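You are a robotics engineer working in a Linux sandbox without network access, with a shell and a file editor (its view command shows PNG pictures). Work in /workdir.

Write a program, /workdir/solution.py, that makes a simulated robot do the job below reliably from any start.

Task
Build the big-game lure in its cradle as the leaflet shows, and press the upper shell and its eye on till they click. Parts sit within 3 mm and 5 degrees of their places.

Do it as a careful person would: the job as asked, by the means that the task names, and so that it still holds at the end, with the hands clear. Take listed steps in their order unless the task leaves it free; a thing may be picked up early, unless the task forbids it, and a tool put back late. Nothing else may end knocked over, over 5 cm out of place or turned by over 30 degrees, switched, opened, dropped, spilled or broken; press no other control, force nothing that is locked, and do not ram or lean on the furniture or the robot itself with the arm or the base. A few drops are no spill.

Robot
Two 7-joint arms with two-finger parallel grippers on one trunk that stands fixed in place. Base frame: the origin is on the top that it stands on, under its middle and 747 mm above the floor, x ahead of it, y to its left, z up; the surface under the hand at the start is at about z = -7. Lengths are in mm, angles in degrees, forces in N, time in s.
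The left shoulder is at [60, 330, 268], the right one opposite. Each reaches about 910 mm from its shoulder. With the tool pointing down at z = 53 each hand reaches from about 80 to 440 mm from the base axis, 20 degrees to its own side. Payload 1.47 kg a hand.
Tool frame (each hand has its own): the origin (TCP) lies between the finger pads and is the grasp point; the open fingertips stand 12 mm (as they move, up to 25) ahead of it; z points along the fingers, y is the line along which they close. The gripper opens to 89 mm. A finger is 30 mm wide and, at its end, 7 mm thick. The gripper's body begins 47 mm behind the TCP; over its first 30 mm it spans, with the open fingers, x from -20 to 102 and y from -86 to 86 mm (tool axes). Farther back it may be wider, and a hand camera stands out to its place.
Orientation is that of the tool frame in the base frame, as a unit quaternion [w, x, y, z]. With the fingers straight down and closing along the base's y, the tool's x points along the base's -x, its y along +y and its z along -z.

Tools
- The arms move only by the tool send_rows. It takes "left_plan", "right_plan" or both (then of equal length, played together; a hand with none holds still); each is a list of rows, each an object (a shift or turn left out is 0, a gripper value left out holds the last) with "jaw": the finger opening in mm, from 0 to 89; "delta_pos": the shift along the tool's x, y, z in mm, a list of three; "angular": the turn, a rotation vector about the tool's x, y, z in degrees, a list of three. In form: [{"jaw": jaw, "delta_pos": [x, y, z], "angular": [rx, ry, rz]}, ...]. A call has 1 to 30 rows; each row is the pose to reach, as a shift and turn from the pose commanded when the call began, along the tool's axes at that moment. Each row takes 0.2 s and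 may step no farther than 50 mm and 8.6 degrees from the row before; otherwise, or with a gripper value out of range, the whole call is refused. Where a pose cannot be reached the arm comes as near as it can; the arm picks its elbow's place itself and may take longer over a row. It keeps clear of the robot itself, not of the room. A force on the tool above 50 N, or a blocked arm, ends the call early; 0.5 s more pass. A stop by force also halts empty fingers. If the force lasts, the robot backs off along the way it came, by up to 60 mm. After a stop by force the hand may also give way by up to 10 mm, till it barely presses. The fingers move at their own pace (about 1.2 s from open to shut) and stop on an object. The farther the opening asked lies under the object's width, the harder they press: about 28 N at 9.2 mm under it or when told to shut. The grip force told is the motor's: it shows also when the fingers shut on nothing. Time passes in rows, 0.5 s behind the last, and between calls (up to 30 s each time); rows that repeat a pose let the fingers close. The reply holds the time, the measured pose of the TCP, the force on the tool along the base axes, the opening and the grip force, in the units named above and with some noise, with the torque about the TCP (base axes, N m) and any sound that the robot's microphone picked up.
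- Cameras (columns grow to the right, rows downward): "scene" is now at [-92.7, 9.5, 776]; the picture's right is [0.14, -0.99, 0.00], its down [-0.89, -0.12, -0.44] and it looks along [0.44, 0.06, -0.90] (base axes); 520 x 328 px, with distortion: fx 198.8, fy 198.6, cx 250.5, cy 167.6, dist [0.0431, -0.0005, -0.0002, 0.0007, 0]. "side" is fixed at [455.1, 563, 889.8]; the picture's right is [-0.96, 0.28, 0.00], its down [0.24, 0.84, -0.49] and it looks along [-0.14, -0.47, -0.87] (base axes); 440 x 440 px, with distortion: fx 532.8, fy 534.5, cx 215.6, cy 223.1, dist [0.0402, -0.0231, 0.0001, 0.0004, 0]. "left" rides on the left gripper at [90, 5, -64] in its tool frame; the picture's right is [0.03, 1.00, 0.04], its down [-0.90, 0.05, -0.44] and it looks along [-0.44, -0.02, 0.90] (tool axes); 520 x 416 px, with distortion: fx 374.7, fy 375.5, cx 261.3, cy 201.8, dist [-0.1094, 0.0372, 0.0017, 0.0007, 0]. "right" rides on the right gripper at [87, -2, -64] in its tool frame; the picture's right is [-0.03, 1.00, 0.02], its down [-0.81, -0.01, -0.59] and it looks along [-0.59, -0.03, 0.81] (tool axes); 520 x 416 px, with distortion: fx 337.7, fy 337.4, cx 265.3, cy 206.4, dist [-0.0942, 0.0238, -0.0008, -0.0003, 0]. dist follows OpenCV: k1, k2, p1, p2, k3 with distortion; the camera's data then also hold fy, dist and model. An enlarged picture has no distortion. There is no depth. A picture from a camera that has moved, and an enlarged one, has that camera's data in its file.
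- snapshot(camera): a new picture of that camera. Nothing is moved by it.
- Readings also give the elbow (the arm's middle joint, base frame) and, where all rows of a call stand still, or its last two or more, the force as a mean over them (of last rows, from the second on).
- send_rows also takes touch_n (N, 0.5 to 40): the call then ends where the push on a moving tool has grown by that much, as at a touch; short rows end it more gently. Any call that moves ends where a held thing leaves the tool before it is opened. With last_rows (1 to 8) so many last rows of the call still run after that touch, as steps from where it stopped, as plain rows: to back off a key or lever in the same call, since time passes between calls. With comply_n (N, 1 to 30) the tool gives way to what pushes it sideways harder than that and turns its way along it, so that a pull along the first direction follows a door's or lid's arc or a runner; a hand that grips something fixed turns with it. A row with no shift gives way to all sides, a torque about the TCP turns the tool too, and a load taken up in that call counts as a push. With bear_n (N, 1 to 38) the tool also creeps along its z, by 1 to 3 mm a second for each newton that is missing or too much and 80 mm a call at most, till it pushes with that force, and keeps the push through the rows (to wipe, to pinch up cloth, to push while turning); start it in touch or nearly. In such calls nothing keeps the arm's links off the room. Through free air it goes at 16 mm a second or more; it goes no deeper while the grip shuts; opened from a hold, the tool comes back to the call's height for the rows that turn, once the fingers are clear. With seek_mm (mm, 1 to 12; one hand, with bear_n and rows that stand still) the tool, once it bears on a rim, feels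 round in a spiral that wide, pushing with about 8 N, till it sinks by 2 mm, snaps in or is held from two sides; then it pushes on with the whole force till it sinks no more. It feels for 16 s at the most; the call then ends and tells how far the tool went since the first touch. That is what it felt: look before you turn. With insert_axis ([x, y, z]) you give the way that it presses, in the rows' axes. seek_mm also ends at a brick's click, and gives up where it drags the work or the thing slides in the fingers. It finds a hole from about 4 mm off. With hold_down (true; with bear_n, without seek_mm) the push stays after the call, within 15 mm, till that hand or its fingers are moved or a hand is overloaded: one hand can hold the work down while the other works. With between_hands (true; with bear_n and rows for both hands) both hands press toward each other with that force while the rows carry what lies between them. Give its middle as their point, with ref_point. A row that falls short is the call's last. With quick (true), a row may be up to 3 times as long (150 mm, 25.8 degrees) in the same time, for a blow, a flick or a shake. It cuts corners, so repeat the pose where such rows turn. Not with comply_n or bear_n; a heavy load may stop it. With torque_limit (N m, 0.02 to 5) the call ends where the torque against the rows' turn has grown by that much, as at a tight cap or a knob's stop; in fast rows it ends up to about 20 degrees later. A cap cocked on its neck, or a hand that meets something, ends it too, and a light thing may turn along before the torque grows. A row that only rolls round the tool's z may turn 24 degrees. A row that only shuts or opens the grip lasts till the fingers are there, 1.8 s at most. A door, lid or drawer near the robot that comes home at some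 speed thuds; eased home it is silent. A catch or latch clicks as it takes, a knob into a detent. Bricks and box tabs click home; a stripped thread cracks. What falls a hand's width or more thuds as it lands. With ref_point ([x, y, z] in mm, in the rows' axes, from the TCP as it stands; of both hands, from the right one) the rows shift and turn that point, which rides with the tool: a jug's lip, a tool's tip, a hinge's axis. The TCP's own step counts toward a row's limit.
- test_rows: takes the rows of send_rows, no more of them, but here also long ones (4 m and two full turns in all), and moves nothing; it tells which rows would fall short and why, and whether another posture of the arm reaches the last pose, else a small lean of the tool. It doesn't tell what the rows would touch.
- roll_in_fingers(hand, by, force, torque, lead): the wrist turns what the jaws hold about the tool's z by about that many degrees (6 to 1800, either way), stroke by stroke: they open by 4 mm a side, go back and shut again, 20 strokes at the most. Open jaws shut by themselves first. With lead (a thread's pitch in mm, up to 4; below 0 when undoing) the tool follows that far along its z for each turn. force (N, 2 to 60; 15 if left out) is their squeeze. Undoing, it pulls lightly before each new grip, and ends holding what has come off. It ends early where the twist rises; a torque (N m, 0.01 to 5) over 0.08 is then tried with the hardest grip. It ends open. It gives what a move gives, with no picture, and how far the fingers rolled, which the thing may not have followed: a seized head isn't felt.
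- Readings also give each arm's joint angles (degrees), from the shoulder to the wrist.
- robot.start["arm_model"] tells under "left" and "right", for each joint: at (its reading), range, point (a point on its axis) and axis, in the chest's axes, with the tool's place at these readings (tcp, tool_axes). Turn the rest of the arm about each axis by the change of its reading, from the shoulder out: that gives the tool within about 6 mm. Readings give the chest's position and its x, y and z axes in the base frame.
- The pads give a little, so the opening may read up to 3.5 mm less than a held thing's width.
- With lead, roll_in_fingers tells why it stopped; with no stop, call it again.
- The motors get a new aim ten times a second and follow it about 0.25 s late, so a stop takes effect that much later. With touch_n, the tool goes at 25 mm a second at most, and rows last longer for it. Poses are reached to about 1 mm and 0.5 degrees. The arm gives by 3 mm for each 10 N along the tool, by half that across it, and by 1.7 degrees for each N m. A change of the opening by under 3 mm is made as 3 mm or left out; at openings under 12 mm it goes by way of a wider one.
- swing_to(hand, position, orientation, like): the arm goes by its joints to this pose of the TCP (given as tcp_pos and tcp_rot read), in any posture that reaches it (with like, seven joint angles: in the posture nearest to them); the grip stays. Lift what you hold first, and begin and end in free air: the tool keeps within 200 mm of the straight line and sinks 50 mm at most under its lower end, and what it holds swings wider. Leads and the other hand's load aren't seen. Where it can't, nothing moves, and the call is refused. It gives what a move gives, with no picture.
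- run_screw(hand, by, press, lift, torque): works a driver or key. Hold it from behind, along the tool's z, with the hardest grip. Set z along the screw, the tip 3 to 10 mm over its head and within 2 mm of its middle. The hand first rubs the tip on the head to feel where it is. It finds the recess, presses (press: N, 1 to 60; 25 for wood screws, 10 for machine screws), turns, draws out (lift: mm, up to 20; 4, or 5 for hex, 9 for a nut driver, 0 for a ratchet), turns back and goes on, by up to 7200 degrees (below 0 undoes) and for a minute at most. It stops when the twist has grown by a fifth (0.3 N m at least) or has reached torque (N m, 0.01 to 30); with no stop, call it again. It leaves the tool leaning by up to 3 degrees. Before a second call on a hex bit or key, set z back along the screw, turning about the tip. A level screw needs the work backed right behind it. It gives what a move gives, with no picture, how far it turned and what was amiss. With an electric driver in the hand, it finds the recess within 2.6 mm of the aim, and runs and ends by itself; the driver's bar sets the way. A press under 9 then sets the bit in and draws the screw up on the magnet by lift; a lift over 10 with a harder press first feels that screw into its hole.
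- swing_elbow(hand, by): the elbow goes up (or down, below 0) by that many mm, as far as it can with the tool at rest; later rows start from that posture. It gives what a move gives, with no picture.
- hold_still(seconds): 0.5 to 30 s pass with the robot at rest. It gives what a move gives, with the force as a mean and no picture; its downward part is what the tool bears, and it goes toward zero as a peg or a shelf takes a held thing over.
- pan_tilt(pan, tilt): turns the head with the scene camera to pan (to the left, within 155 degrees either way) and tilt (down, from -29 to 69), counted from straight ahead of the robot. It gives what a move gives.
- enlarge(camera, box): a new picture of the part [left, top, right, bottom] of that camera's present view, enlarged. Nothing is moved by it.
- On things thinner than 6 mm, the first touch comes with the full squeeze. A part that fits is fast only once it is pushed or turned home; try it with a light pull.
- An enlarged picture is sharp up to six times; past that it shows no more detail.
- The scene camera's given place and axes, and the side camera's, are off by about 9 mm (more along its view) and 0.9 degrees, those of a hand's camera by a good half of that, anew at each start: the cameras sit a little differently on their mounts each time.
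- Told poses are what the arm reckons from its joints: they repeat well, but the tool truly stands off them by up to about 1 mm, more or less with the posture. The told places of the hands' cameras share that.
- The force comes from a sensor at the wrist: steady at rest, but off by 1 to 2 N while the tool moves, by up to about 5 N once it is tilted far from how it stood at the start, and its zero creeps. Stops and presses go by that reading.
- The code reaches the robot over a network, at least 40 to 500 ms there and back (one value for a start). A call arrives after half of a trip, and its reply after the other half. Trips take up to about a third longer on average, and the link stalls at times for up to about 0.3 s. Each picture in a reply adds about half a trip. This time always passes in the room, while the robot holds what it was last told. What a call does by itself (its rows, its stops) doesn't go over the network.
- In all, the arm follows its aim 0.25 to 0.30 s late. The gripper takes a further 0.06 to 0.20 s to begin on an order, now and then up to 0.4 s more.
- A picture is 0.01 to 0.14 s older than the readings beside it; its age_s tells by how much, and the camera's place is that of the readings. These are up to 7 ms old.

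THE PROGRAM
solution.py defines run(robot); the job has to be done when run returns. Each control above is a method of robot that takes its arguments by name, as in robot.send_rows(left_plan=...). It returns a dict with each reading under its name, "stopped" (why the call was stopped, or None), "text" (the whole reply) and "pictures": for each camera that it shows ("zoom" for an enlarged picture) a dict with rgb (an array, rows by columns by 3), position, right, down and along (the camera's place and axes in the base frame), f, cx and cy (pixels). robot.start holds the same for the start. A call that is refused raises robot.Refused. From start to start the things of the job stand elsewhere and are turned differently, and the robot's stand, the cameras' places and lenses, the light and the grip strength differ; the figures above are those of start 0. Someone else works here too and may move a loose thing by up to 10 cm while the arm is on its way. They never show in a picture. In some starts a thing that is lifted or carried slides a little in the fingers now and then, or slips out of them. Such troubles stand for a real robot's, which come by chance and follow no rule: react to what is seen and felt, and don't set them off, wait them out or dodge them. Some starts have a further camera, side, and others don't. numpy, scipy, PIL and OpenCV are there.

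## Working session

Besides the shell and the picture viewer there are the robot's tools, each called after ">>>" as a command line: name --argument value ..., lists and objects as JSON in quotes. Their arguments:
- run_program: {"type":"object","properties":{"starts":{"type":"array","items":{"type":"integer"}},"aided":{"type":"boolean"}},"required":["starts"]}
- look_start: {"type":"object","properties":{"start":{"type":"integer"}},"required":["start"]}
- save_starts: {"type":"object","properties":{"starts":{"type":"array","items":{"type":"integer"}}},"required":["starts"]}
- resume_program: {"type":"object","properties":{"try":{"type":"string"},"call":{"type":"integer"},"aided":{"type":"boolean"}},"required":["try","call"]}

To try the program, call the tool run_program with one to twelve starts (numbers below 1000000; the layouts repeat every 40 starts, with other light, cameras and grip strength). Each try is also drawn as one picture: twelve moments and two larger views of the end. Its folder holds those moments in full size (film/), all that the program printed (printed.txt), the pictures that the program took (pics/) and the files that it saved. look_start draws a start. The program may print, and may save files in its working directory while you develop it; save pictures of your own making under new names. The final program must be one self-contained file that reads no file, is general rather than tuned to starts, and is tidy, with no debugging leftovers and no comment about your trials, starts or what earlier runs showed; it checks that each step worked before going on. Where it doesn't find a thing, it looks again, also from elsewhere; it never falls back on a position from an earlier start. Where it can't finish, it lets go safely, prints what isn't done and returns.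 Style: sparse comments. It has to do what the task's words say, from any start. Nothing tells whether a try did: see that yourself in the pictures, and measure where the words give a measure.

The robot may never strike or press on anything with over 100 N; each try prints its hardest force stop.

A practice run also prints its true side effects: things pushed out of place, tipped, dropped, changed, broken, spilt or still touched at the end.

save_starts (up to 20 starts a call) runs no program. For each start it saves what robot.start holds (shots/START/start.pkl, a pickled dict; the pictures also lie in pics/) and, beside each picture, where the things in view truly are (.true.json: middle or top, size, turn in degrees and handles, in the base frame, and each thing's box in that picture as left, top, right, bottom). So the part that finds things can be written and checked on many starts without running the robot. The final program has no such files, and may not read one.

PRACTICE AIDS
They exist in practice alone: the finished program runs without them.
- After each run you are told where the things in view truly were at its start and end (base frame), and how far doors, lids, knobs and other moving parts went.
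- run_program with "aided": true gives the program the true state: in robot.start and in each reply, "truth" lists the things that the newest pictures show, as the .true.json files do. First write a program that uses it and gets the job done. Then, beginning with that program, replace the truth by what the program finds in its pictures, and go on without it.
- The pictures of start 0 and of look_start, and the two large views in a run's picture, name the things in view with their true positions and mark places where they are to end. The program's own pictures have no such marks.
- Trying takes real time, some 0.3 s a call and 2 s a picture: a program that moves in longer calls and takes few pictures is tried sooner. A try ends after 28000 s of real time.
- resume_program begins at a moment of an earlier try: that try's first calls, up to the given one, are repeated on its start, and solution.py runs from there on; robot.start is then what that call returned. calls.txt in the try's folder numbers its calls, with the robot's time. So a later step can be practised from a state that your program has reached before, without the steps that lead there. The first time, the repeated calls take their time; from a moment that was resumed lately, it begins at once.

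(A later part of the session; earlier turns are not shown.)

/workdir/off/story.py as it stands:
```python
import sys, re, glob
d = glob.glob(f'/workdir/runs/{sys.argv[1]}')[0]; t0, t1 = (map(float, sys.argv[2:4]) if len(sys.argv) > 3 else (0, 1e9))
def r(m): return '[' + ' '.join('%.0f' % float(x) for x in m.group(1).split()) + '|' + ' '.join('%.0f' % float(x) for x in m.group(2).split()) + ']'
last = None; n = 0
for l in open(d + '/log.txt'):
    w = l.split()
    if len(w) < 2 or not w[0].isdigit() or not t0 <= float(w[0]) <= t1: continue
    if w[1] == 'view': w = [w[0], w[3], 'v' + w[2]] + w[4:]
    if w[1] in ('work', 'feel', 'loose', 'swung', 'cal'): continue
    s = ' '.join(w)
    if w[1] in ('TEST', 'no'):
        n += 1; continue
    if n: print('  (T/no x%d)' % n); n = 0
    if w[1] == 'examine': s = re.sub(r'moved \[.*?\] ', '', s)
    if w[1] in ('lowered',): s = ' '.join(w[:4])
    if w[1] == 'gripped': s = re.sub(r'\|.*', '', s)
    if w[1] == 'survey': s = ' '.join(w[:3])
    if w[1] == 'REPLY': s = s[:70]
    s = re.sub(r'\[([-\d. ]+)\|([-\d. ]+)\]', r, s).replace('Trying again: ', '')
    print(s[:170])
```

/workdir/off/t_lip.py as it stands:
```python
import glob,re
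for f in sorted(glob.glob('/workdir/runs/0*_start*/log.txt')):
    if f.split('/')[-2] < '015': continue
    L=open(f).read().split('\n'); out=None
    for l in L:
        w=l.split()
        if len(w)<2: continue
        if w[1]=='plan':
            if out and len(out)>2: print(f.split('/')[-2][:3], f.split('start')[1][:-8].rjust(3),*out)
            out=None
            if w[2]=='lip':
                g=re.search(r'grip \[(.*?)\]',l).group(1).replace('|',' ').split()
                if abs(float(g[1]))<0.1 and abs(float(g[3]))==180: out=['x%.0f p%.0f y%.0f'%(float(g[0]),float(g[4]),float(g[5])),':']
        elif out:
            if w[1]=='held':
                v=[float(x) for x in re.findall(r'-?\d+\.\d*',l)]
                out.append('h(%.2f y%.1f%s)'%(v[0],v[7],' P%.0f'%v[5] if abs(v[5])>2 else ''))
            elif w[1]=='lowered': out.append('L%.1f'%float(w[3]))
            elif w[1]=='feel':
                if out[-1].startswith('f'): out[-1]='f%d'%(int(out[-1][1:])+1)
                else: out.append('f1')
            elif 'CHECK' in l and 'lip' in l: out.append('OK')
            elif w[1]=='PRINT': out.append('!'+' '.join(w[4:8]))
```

>>> run_program --starts '[1008,1009,1010,1013,1016,1020,1021,1023]'

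```text
start 1008: the program ran to its end; ended at 851 s after 648 calls; force stops 1, the hardest at 50 N; side effects: none; picture: runs/024_start1008/film.png
truly, at the start (base frame, mm): lure cradle middle [302.0, 46.0, 8.0], turned -86.0 degrees; lower lure shell middle [211.0, 371.0, 14.0], turned -110.0 degrees; brass weight middle [267.0, -190.0, 14.0], turned -145.0 degrees; brass weight middle [253.0, -333.0, 14.0], turned 72.0 degrees; brass weight middle [240.0, -149.0, 14.0], turned -104.0 degrees; lure rattle middle [368.0, -138.0, 14.0], turned -7.0 degrees; lure rattle middle [409.0, -200.0, 5.0], turned 68.0 degrees; hook hanger middle [336.0, -215.0, 13.0], turned -149.0 degrees; hook hanger middle [241.0, -237.0, 13.0], turned -147.0 degrees; hook hanger middle [280.0, -254.0, 13.0], turned -8.0 degrees; diving lip middle [394.0, -284.0, 18.0], turned -81.0 degrees; upper lure shell middle [330.0, 361.0, 12.0], turned 70.0 degrees; lure eye middle [276.0, -330.0, 13.0], turned -86.0 degrees; lure leaflet middle [589.0, 44.0, 125.0], turned -91.0 degrees; orange t-shirt middle [416.0, -519.0, 24.0], its own corners (two of the hem, then the upper outer ends) [[427.0, -598.0, -6.0], [412.0, -527.0, -6.0], [511.0, -463.0, -7.0], [344.0, -580.0, -7.0]], the middle of its top edge [432.0, -434.0, -3.0], 21% lying open; lure fittings board middle [323.0, -242.0, 2.0], turned -86.0 degrees
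truly, at the end (base frame, mm): lure cradle middle [303.0, 46.0, 8.0], turned -86.0 degrees; lower lure shell middle [312.0, 45.0, 24.0], turned -86.0 degrees; brass weight middle [302.0, 94.0, 28.0], turned -117.0 degrees; brass weight middle [299.0, 46.0, 28.0], turned 152.0 degrees; brass weight middle [300.0, 70.0, 28.0], turned -70.0 degrees; lure rattle middle [325.0, 32.0, 28.0], turned -40.0 degrees; lure rattle middle [324.0, 2.0, 28.0], turned 110.0 degrees; hook hanger middle [318.0, -56.0, 27.0], turned -87.0 degrees; hook hanger middle [305.0, 144.0, 27.0], turned 93.0 degrees; hook hanger middle [289.0, 15.0, 27.0], turned -176.0 degrees; diving lip middle [292.0, -36.0, 29.0], turned -136.0 degrees; upper lure shell middle [312.0, 45.0, 39.0], turned -86.0 degrees; lure eye middle [320.0, -34.0, 50.0], turned 131.0 degrees; lure body board middle [275.0, 360.0, -3.0], turned -93.0 degrees; orange t-shirt middle [416.0, -519.0, 24.0], its own corners (two of the hem, then the upper outer ends) [[427.0, -598.0, -6.0], [412.0, -527.0, -6.0], [511.0, -463.0, -7.0], [344.0, -580.0, -7.0]], the middle of its top edge [432.0, -434.0, -3.0], 21% lying open; folded orange t-shirt middle [140.0, -528.0, 23.0], turned -84.0 degrees
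Trying again: the eye is not in the hand as it should be.
The lure is built.

start 1009: the program ran to its end; ended at 815 s after 538 calls; force stops 0; side effects: none; picture: runs/024_start1009/film.png
truly, at the start (base frame, mm): lure cradle middle [264.0, -46.0, 14.0], turned -161.0 degrees; lower lure shell middle [167.0, 154.0, 19.0], turned -82.0 degrees; brass weight middle [413.0, -264.0, 11.0], turned 178.0 degrees; brass weight middle [252.0, -320.0, 11.0], turned -67.0 degrees; brass weight middle [287.0, -326.0, 20.0], turned -90.0 degrees; lure rattle middle [379.0, -207.0, 11.0], turned 93.0 degrees; lure rattle middle [330.0, -383.0, 20.0], turned 16.0 degrees; hook hanger middle [427.0, -337.0, 19.0], turned -1.0 degrees; hook hanger middle [370.0, -363.0, 19.0], turned -155.0 degrees; hook hanger middle [339.0, -295.0, 19.0], turned 143.0 degrees; diving lip middle [415.0, -361.0, 24.0], turned -72.0 degrees; upper lure shell middle [291.0, 256.0, 17.0], turned 109.0 degrees; lure eye middle [310.0, -415.0, 19.0], turned 94.0 degrees; lure leaflet middle [561.0, 66.0, 132.0], turned -75.0 degrees; orange t-shirt middle [463.0, -588.0, 31.0], its own corners (two of the hem, then the upper outer ends) [[482.0, -665.0, 1.0], [460.0, -596.0, 1.0], [550.0, -522.0, 0.0], [397.0, -656.0, 0.0]], the middle of its top edge [469.0, -502.0, 4.0], 21% lying open; lure fittings board middle [343.0, -331.0, 9.0], turned -76.0 degrees
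truly, at the end (base frame, mm): lure cradle middle [264.0, -46.0, 14.0], turned -161.0 degrees; lower lure shell middle [267.0, -53.0, 29.0], turned -160.0 degrees; brass weight middle [309.0, -31.0, 33.0], turned -137.0 degrees; brass weight middle [266.0, -41.0, 33.0], turned -49.0 degrees; brass weight middle [287.0, -35.0, 33.0], turned 75.0 degrees; lure rattle middle [232.0, -75.0, 33.0], turned 96.0 degrees; lure rattle middle [259.0, -68.0, 33.0], turned 99.0 degrees; hook hanger middle [356.0, -21.0, 32.0], turned 21.0 degrees; hook hanger middle [178.0, -85.0, 32.0], turned -160.0 degrees; hook hanger middle [235.0, -40.0, 32.0], turned 110.0 degrees; diving lip middle [189.0, -55.0, 33.0], turned 149.0 degrees; upper lure shell middle [267.0, -53.0, 44.0], turned -160.0 degrees; lure eye middle [198.0, -81.0, 53.0], turned 173.0 degrees; folded orange t-shirt middle [189.0, -627.0, 30.0], turned -78.0 degrees; lure body board middle [236.0, 242.0, 3.0], turned -76.0 degrees; lure fittings board middle [343.0, -331.0, 9.0], turned -76.0 degrees
The lure is built.

start 1010: the program ran to its end; ended at 755 s after 507 calls; force stops 0; side effects: none; picture: runs/024_start1010/film.png
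truly, at the start (base frame, mm): lure cradle middle [323.0, 51.0, 10.0], turned 83.0 degrees; lower lure shell middle [417.0, 384.0, 14.0], turned 56.0 degrees; brass weight middle [199.0, -354.0, 6.0], turned -107.0 degrees; brass weight middle [303.0, -326.0, 15.0], turned 22.0 degrees; brass weight middle [339.0, -201.0, 15.0], turned -25.0 degrees; lure rattle middle [251.0, -176.0, 15.0], turned -71.0 degrees; lure rattle middle [371.0, -367.0, 6.0], turned -52.0 degrees; hook hanger middle [298.0, -218.0, 14.0], turned -93.0 degrees; hook hanger middle [349.0, -253.0, 14.0], turned 47.0 degrees; hook hanger middle [318.0, -184.0, 14.0], turned -79.0 degrees; diving lip middle [359.0, -312.0, 19.0], turned -82.0 degrees; upper lure shell middle [285.0, 357.0, 12.0], turned 63.0 degrees; lure eye middle [272.0, -349.0, 13.0], turned -78.0 degrees; lure leaflet middle [597.0, 10.0, 125.0], turned -97.0 degrees; orange t-shirt middle [336.0, -549.0, 25.0], its own corners (two of the hem, then the upper outer ends) [[333.0, -628.0, -6.0], [331.0, -556.0, -6.0], [438.0, -509.0, -6.0], [254.0, -596.0, -6.0]], the middle of its top edge [366.0, -468.0, -2.0], 21% lying open; lure fittings board middle [304.0, -258.0, 2.0], turned -78.0 degrees
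truly, at the end (base frame, mm): lure cradle middle [323.0, 51.0, 10.0], turned 83.0 degrees; lower lure shell middle [314.0, 53.0, 27.0], turned 82.0 degrees; brass weight middle [327.0, 49.0, 31.0], turned -163.0 degrees; brass weight middle [314.0, 0.0, 31.0], turned 73.0 degrees; brass weight middle [322.0, 24.0, 31.0], turned 17.0 degrees; lure rattle middle [303.0, 70.0, 31.0], turned 1.0 degrees; lure rattle middle [311.0, 101.0, 31.0], turned 46.0 degrees; hook hanger middle [300.0, -54.0, 30.0], turned -100.0 degrees; hook hanger middle [344.0, 78.0, 30.0], turned -9.0 degrees; hook hanger middle [329.0, 159.0, 30.0], turned 82.0 degrees; diving lip middle [353.0, 133.0, 32.0], turned 31.0 degrees; upper lure shell middle [314.0, 53.0, 43.0], turned 82.0 degrees; lure eye middle [323.0, 137.0, 54.0], turned 44.0 degrees; orange t-shirt middle [336.0, -549.0, 25.0], its own corners (two of the hem, then the upper outer ends) [[333.0, -628.0, -6.0], [331.0, -556.0, -6.0], [438.0, -509.0, -6.0], [254.0, -596.0, -6.0]], the middle of its top edge [366.0, -468.0, -2.0], 21% lying open; lure body board middle [360.0, 353.0, -3.0], turned -90.0 degrees; folded orange t-shirt middle [62.0, -510.0, 24.0], turned -94.0 degrees
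The lure is built.

start 1013: the program ran to its end; ended at 865 s after 549 calls; force stops 0; side effects: none; picture: runs/024_start1013/film.png
truly, at the start (base frame, mm): lure cradle middle [258.0, -2.0, 14.0], turned -178.0 degrees; lower lure shell middle [254.0, 235.0, 19.0], turned 105.0 degrees; brass weight middle [318.0, -181.0, 19.0], turned 144.0 degrees; brass weight middle [239.0, -180.0, 10.0], turned -28.0 degrees; brass weight middle [294.0, -193.0, 19.0], turned -41.0 degrees; lure rattle middle [402.0, -146.0, 19.0], turned 37.0 degrees; lure rattle middle [371.0, -140.0, 19.0], turned 165.0 degrees; hook hanger middle [422.0, -313.0, 9.0], turned 113.0 degrees; hook hanger middle [322.0, -220.0, 18.0], turned 77.0 degrees; hook hanger middle [325.0, -305.0, 18.0], turned 20.0 degrees; diving lip middle [381.0, -267.0, 23.0], turned -82.0 degrees; upper lure shell middle [331.0, 247.0, 17.0], turned -62.0 degrees; lure eye middle [289.0, -319.0, 17.0], turned -86.0 degrees; lure leaflet middle [568.0, 24.0, 129.0], turned -74.0 degrees; orange t-shirt middle [435.0, -511.0, 28.0], its own corners (two of the hem, then the upper outer ends) [[449.0, -588.0, -2.0], [431.0, -518.0, -2.0], [527.0, -450.0, -2.0], [365.0, -574.0, -2.0]], the middle of its top edge [447.0, -425.0, 2.0], 21% lying open; lure fittings board middle [337.0, -233.0, 6.0], turned -86.0 degrees
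truly, at the end (base frame, mm): lure cradle middle [258.0, -2.0, 14.0], turned -178.0 degrees; lower lure shell middle [258.0, -10.0, 31.0], turned -178.0 degrees; brass weight middle [312.0, -1.0, 35.0], turned 151.0 degrees; brass weight middle [261.0, 4.0, 35.0], turned -77.0 degrees; brass weight middle [285.0, 2.0, 35.0], turned -87.0 degrees; lure rattle middle [212.0, -22.0, 35.0], turned 33.0 degrees; lure rattle middle [244.0, -24.0, 35.0], turned -150.0 degrees; hook hanger middle [366.0, -7.0, 34.0], turned 2.0 degrees; hook hanger middle [228.0, 15.0, 34.0], turned 91.0 degrees; hook hanger middle [151.0, -13.0, 34.0], turned -178.0 degrees; diving lip middle [173.0, 15.0, 36.0], turned 130.0 degrees; upper lure shell middle [258.0, -10.0, 47.0], turned -178.0 degrees; lure eye middle [174.0, -16.0, 58.0], turned -127.0 degrees; folded orange t-shirt middle [159.0, -531.0, 28.0], turned -82.0 degrees; orange t-shirt middle [435.0, -511.0, 28.0], its own corners (two of the hem, then the upper outer ends) [[449.0, -588.0, -2.0], [431.0, -518.0, -2.0], [527.0, -450.0, -2.0], [365.0, -574.0, -2.0]], the middle of its top edge [447.0, -425.0, 2.0], 21% lying open; folded orange t-shirt middle [169.0, -526.0, 7.0], turned -85.0 degrees
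The lure is built.

start 1016: the program ran to its end; ended at 860 s after 544 calls; force stops 0; side effects: none; picture: runs/024_start1016/film.png
truly, at the start (base frame, mm): lure cradle middle [295.0, 29.0, 17.0], turned 5.0 degrees; lower lure shell middle [377.0, 288.0, 22.0], turned 116.0 degrees; brass weight middle [300.0, -288.0, 23.0], turned 81.0 degrees; brass weight middle [344.0, -248.0, 23.0], turned 113.0 degrees; brass weight middle [363.0, -292.0, 23.0], turned -19.0 degrees; lure rattle middle [400.0, -172.0, 13.0], turned 86.0 degrees; lure rattle middle [344.0, -364.0, 23.0], turned -90.0 degrees; hook hanger middle [307.0, -201.0, 22.0], turned 123.0 degrees; hook hanger middle [232.0, -284.0, 12.0], turned 108.0 degrees; hook hanger middle [248.0, -358.0, 12.0], turned 88.0 degrees; diving lip middle [396.0, -339.0, 27.0], turned -99.0 degrees; upper lure shell middle [270.0, 237.0, 20.0], turned 91.0 degrees; lure eye middle [280.0, -372.0, 22.0], turned -87.0 degrees; orange t-shirt middle [410.0, -562.0, 32.0], its own corners (two of the hem, then the upper outer ends) [[419.0, -641.0, 1.0], [406.0, -570.0, 1.0], [506.0, -508.0, 1.0], [337.0, -621.0, 1.0]], the middle of its top edge [428.0, -478.0, 5.0], 21% lying open; lure leaflet middle [581.0, 131.0, 132.0], turned -96.0 degrees; lure fittings board middle [328.0, -291.0, 10.0], turned -87.0 degrees
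truly, at the end (base frame, mm): lure cradle middle [233.0, 33.0, 17.0], turned 5.0 degrees; lower lure shell middle [234.0, 42.0, 34.0], turned 4.0 degrees; brass weight middle [233.0, 29.0, 38.0], turned 71.0 degrees; brass weight middle [208.0, 29.0, 38.0], turned 89.0 degrees; brass weight middle [182.0, 31.0, 38.0], turned 50.0 degrees; lure rattle middle [248.0, 56.0, 38.0], turned 130.0 degrees; lure rattle middle [280.0, 56.0, 38.0], turned -61.0 degrees; hook hanger middle [341.0, 50.0, 37.0], turned 4.0 degrees; hook hanger middle [128.0, 34.0, 37.0], turned -175.0 degrees; hook hanger middle [265.0, 19.0, 37.0], turned -85.0 degrees; diving lip middle [321.0, 21.0, 38.0], turned -46.0 degrees; upper lure shell middle [234.0, 42.0, 50.0], turned 4.0 degrees; lure eye middle [318.0, 51.0, 61.0], turned -159.0 degrees; lure body board middle [331.0, 261.0, 4.0], turned -75.0 degrees; orange t-shirt middle [410.0, -562.0, 32.0], its own corners (two of the hem, then the upper outer ends) [[419.0, -641.0, 1.0], [406.0, -570.0, 1.0], [506.0, -508.0, 1.0], [337.0, -621.0, 1.0]], the middle of its top edge [428.0, -478.0, 5.0], 21% lying open; lure fittings board middle [328.0, -291.0, 10.0], turned -87.0 degrees
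The lure is built.

start 1020: the program ran to its end; ended at 930 s after 633 calls; force stops 0; side effects: none; picture: runs/024_start1020/film.png
truly, at the start (base frame, mm): lure cradle middle [223.0, 136.0, 10.0], turned 9.0 degrees; lower lure shell middle [179.0, 421.0, 16.0], turned 102.0 degrees; brass weight middle [258.0, -145.0, 7.0], turned -169.0 degrees; brass weight middle [338.0, -136.0, 16.0], turned -83.0 degrees; brass weight middle [264.0, -254.0, 1.0], turned 86.0 degrees; lure rattle middle [463.0, -287.0, 7.0], turned -115.0 degrees; lure rattle middle [386.0, -98.0, 7.0], turned 4.0 degrees; hook hanger middle [415.0, -196.0, 18.0], turned 180.0 degrees; hook hanger middle [319.0, -338.0, 6.0], turned -104.0 degrees; hook hanger middle [355.0, -276.0, 15.0], turned -52.0 degrees; diving lip middle [410.0, -296.0, 20.0], turned -78.0 degrees; upper lure shell middle [284.0, 398.0, 14.0], turned 124.0 degrees; lure eye middle [304.0, -292.0, 15.0], turned 69.0 degrees; lure leaflet middle [556.0, 69.0, 128.0], turned -79.0 degrees; folded orange t-shirt middle [211.0, -515.0, 26.0], turned -77.0 degrees; folded orange t-shirt middle [220.0, -509.0, 5.0], turned -80.0 degrees
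truly, at the end (base frame, mm): lure cradle middle [223.0, 136.0, 10.0], turned 9.0 degrees; lower lure shell middle [224.0, 144.0, 26.0], turned 9.0 degrees; brass weight middle [202.0, 131.0, 29.0], turned 147.0 degrees; brass weight middle [179.0, 131.0, 29.0], turned -39.0 degrees; brass weight middle [223.0, 132.0, 29.0], turned -110.0 degrees; lure rattle middle [235.0, 157.0, 29.0], turned -56.0 degrees; lure rattle middle [263.0, 159.0, 29.0], turned -23.0 degrees; hook hanger middle [130.0, 130.0, 28.0], turned -172.0 degrees; hook hanger middle [317.0, 158.0, 28.0], turned 9.0 degrees; hook hanger middle [253.0, 126.0, 28.0], turned -82.0 degrees; diving lip middle [302.0, 131.0, 30.0], turned -42.0 degrees; upper lure shell middle [224.0, 144.0, 40.0], turned 9.0 degrees; lure eye middle [297.0, 158.0, 49.0], turned 127.0 degrees; folded orange t-shirt middle [211.0, -515.0, 26.0], turned -77.0 degrees; lure body board middle [253.0, 366.0, 0.0], turned -72.0 degrees; folded orange t-shirt middle [220.0, -509.0, 5.0], turned -80.0 degrees
Trying again: the weight is not where it was.
The lure is built.

start 1021: the program ran to its end; ended at 983 s after 605 calls; force stops 1, the hardest at 50 N; side effects: none; picture: runs/024_start1021/film.png
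truly, at the start (base frame, mm): lure cradle middle [213.0, 43.0, 7.0], turned 178.0 degrees; lower lure shell middle [258.0, 271.0, 12.0], turned 127.0 degrees; brass weight middle [344.0, -293.0, 13.0], turned 145.0 degrees; brass weight middle [412.0, -293.0, 4.0], turned 155.0 degrees; brass weight middle [304.0, -341.0, 13.0], turned 26.0 degrees; lure rattle middle [326.0, -171.0, 13.0], turned -155.0 degrees; lure rattle middle [368.0, -144.0, 13.0], turned -46.0 degrees; hook hanger middle [219.0, -372.0, -4.0], turned -169.0 degrees; hook hanger middle [355.0, -192.0, 12.0], turned 154.0 degrees; hook hanger middle [335.0, -324.0, 12.0], turned 147.0 degrees; diving lip middle [378.0, -291.0, 17.0], turned -80.0 degrees; upper lure shell middle [316.0, 340.0, 10.0], turned 118.0 degrees; lure eye middle [276.0, -343.0, 12.0], turned -125.0 degrees; lure leaflet middle [530.0, -27.0, 124.0], turned -80.0 degrees; orange t-shirt middle [427.0, -522.0, 23.0], its own corners (two of the hem, then the upper outer ends) [[442.0, -600.0, -7.0], [424.0, -530.0, -8.0], [518.0, -460.0, -8.0], [358.0, -587.0, -8.0]], the middle of its top edge [437.0, -436.0, -4.0], 21% lying open; lure fittings board middle [318.0, -252.0, 1.0], turned -82.0 degrees
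truly, at the end (base frame, mm): lure cradle middle [213.0, 43.0, 7.0], turned 178.0 degrees; lower lure shell middle [215.0, 35.0, 22.0], turned 178.0 degrees; brass weight middle [217.0, 47.0, 26.0], turned 164.0 degrees; brass weight middle [240.0, 44.0, 26.0], turned 154.0 degrees; brass weight middle [263.0, 40.0, 26.0], turned 79.0 degrees; lure rattle middle [201.0, 24.0, 26.0], turned -113.0 degrees; lure rattle middle [172.0, 27.0, 26.0], turned -86.0 degrees; hook hanger middle [313.0, 31.0, 25.0], turned -2.0 degrees; hook hanger middle [189.0, 60.0, 25.0], turned 88.0 degrees; hook hanger middle [117.0, 40.0, 25.0], turned 177.0 degrees; diving lip middle [139.0, 64.0, 27.0], turned 126.0 degrees; upper lure shell middle [215.0, 35.0, 37.0], turned 178.0 degrees; lure eye middle [138.0, 36.0, 47.0], turned 34.0 degrees; lure body board middle [277.0, 299.0, -4.0], turned -60.0 degrees; orange t-shirt middle [427.0, -522.0, 23.0], its own corners (two of the hem, then the upper outer ends) [[442.0, -600.0, -7.0], [424.0, -530.0, -8.0], [518.0, -460.0, -8.0], [358.0, -587.0, -8.0]], the middle of its top edge [437.0, -436.0, -4.0], 21% lying open; folded orange t-shirt middle [152.0, -548.0, 22.0], turned -81.0 degrees
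Trying again: the fingers missed the eye.
The lure is built.

start 1023: the program ran to its end; ended at 690 s after 536 calls; force stops 0; side effects: none; picture: runs/024_start1023/film.png
truly, at the start (base frame, mm): lure cradle middle [291.0, 59.0, 8.0], turned 164.0 degrees; lower lure shell middle [326.0, 461.0, 13.0], turned 71.0 degrees; brass weight middle [337.0, -192.0, 13.0], turned 153.0 degrees; brass weight middle [259.0, -181.0, 5.0], turned -168.0 degrees; brass weight middle [299.0, -325.0, 5.0], turned 65.0 degrees; lure rattle middle [383.0, -93.0, 5.0], turned 60.0 degrees; lure rattle middle [366.0, -211.0, 13.0], turned 92.0 degrees; hook hanger middle [418.0, -140.0, 12.0], turned -155.0 degrees; hook hanger middle [344.0, -244.0, 12.0], turned 86.0 degrees; hook hanger middle [348.0, -301.0, 12.0], turned -151.0 degrees; diving lip middle [399.0, -251.0, 17.0], turned -102.0 degrees; upper lure shell middle [236.0, 380.0, 11.0], turned -79.0 degrees; lure eye middle [305.0, -285.0, 11.0], turned -86.0 degrees; lure leaflet middle [584.0, 125.0, 124.0], turned -72.0 degrees; orange t-shirt middle [462.0, -477.0, 23.0], its own corners (two of the hem, then the upper outer ends) [[478.0, -555.0, -7.0], [459.0, -485.0, -7.0], [552.0, -414.0, -8.0], [394.0, -542.0, -8.0]], the middle of its top edge [472.0, -391.0, -4.0], 21% lying open; lure fittings board middle [356.0, -207.0, 0.0], turned -86.0 degrees
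truly, at the end (base frame, mm): lure cradle middle [291.0, 59.0, 8.0], turned 164.0 degrees; lower lure shell middle [289.0, 52.0, 24.0], turned 163.0 degrees; brass weight middle [340.0, 44.0, 28.0], turned -144.0 degrees; brass weight middle [295.0, 63.0, 28.0], turned 125.0 degrees; brass weight middle [318.0, 54.0, 28.0], turned 36.0 degrees; lure rattle middle [272.0, 44.0, 28.0], turned 84.0 degrees; lure rattle middle [243.0, 55.0, 28.0], turned 50.0 degrees; hook hanger middle [388.0, 22.0, 27.0], turned -16.0 degrees; hook hanger middle [190.0, 82.0, 27.0], turned 163.0 degrees; hook hanger middle [269.0, 84.0, 27.0], turned 73.0 degrees; diving lip middle [218.0, 100.0, 29.0], turned 114.0 degrees; upper lure shell middle [289.0, 52.0, 40.0], turned 163.0 degrees; lure eye middle [210.0, 72.0, 50.0], turned -27.0 degrees; folded orange t-shirt middle [187.0, -504.0, 22.0], turned -81.0 degrees; lure body board middle [287.0, 371.0, -4.0], turned -78.0 degrees; folded orange t-shirt middle [196.0, -498.0, 1.0], turned -83.0 degrees
The lure is built.
```

```bash
cd /workdir; grep -h -B2 -A1 "REPLY.*force" runs/024_start{1008,1021}/log.txt | cut -c1-260; python3 off/t_lip.py | grep "^024"; grep -h " bear " runs/024_*/log.txt | cut -c1-80; python3 off/story.py 024_start1008 700 900 | cut -c1-170 | grep -v "T/no\|swing refused"; grep -c "feel" runs/024_*/log.txt; grep -c "blocked\|leant" runs/024_*/log.txt
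```

```text
682   view 78 examine eye 0.90 [275.34 -329.09 8.61|0.1 -0.3 -2.0] moved [ 0.63 -0.1   1.72] foot 17.09
682 plan eye right 1.76 tool [278.11 -325.93 36.41|-179.9 -9.7 -132.0] grip [-4.34 0.00 27.78|180.0 -10.0 0.0] put [320.57 -37.57 72.63|180.0 -10.0 83.8]
691 REPLY {'stopped': 'stopped in row 1 (right hand): the force on the tool passed its limit at 50 N (the readings are from after the stop); the commanded pose is now the measured one'}
691 gripped 12.20 14.20 from 30.20 off [-2.00 -1.73 -3.37|0.3 -0.2 0.4] [ 1.2 -0.8  3.8]
--
891   view 82 examine eye 0.93 [275.57 -343.33 8.59|0.2 -0.3 -20.1] moved [ 0.41 -0.31  0.87] foot 17.32
891 plan eye right 1.87 tool [278.21 -340.04 36.38|-179.8 -9.8 -130.1] grip [-4.33 0.00 27.77|180.0 -10.0 0.0] put [134.06 36.26 70.89|180.0 -10.0 -12.1]
901 REPLY {'stopped': 'stopped in row 1 (right hand): the force on the tool passed its limit at 50 N (the readings are from after the stop); the commanded pose is now the measured one'}
901 gripped 0.00 13.84 from 29.84 off [-0.89 -1.10 -3.62|0.1 -0.1 -0.1] [ 0.2 -1.9  3.5]
024 1008 x28 p0 y180 : h(0.56 y-0.2) h(0.64 y-0.2) L-0.3 OK OK
024 1009 x30 p-10 y180 : h(0.58 y-0.1) h(0.59 y-0.1) L-0.3 OK OK
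024 1010 x29 p0 y180 : h(0.68 y-0.1) h(0.74 y-0.1) L-0.3 OK OK
024 1013 x30 p0 y180 : h(0.60 y-0.1) h(0.56 y-0.1) L-0.8 OK OK
024 1016 x29 p0 y180 : h(0.54 y-0.0) h(0.67 y-0.0) L0.9 OK OK
024 1020 x30 p-10 y180 : h(0.69 y-0.1) h(0.72 y0.0) L12.1 f12 L-0.5 OK OK
024 1021 x31 p-10 y180 : h(0.67 y-0.1) h(0.68 y-0.1) L13.2 f1 L0.1 OK OK
024 1023 x29 p0 y180 : h(0.67 y-0.1) h(0.70 y-0.0) L-0.5 OK OK
668 bear 1.46 [-13.   10.5  37.8] True
844 bear 1.09 [-9.6 13.1 37.6] True
753 bear 1.36 [-8.1 15.5 39.6] True
807 bear 1.52 [ -9.1 -11.5  37.1] True
692 bear 1.59 [-13.   12.3  39. ] True
748 bear 1.37 [ -8.7 -13.3  36.2] True
800 bear 1.33 [-8.8 14.8 39.5] True
858 bear 1.06 [ -4.1 -12.4  36.9] True
785 bear 1.37 [-9.4 15.3 38.4] True
851 bear 0.85 [ -8.8 -10.1  35.9] True
872 bear 0.96 [-13.9   7.2  35.9] True
923 bear 1.40 [ -6.4 -16.1  37.5] True
873 bear 1.11 [-9.2 11.8 38.6] True
973 bear 0.96 [ -5.1 -13.5  36.3] True
638 bear 1.19 [-11.2  10.5  37.6] True
683 bear 1.92 [ -5.1 -15.5  38.4] True
700 held eye 0.13 [-0.46 0.68 -0.54] [ 0.32 -0.03 0.04] y 0.68
700 lost v79
700 PRINT the eye is not in the hand as it should be.
707 survey v80
715 survey v81
715 plan eye right 9.62 tool [306 -350 27|180 7 -51] grip [-13 0 -20|0 -8 180] put [290 56 67|180 -81 -26]
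722 examine v82 eye 0.74 [296 -338 7|180 -5 -0] foot 7.63
727 examine v83 eye 0.74 [296 -338 8|179 -5 5] foot 8.69
727 plan eye right 10.60 tool [304 -347 29|-177 4 -45] grip [-13 0 -20|0 -8 180] put [290 56 67|180 -81 -26]
738 gripped 14.00 14.20 from 30.20 off [0.35 0.12 0.01
753 held eye 0.67 [-0.08 0.2 -0.15] [-0.91 -1.96 0.23] y 0.20
760 lowered True -0.93
769 plan eye left 13.34 tool [320 41 74|180 0 -26] grip [-21 0 14|180 -90 0] put [316 22 76|180 -50 -116]
775 examine v84 eye 0.82 [309 48 55|155 90 127] foot 54.85
779 examine v85 eye 0.84 [309 49 53|12 89 -16] foot 53.01
779 plan eye left 13.55 tool [321 42 74|180 -1 -28] grip [-21 0 14|180 -90 0] put [316 22 76|180 -50 -116]
788 gripped 14.00 14.20 from 30.20 off [-0.33 0.05 0.23
793 held eye 0.92 [-0.36 0.19 -0.39] [ 0.01 -0.72 -0.38] y 0.19
799 lowered True -1.19
802 plan eye left 0.95 tool [313 16 73|180 -0 -56] grip [0 0 25|180 0 0] put [321 -33 72|180 0 -56]
807 examine v86 eye 0.92 [314 16 46|1 2 -111] foot 52.88
811 examine v87 eye 0.91 [314 16 46|1 1 -104] foot 53.05
811 plan eye left 2.83 tool [313 16 71|-179 -0 -54] grip [0 0 25|180 0 0] put [321 -33 72|180 0 -56]
821 gripped 14.00 14.20 from 30.20 off [0.36 0.61 -0.33
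824 held eye 0.92 [-0.23 0.18 -0.21] [-0.94 -0.25 0.04] y 0.18
827 held eye 0.91 [-0.04 0.03 -0.01] [-0.55 -0.7 0.03] y 0.21
831 lowered True 1.01
834 CHECK v91 eye 0.91 1.00 [0.05 0.07 1.29]
844 REPLY {'heard': 'snap'}
844 bear 1.09 [-9.6 13.1 37.6] True
851 PRINT The lure is built.
runs/024_start1008/log.txt:30
runs/024_start1009/log.txt:21
runs/024_start1010/log.txt:4
runs/024_start1013/log.txt:34
runs/024_start1016/log.txt:23
runs/024_start1020/log.txt:37
runs/024_start1021/log.txt:3
runs/024_start1023/log.txt:19
runs/024_start1008/log.txt:0
runs/024_start1009/log.txt:0
runs/024_start1010/log.txt:0
runs/024_start1013/log.txt:0
runs/024_start1016/log.txt:0
runs/024_start1020/log.txt:0
runs/024_start1021/log.txt:0
runs/024_start1023/log.txt:0
```

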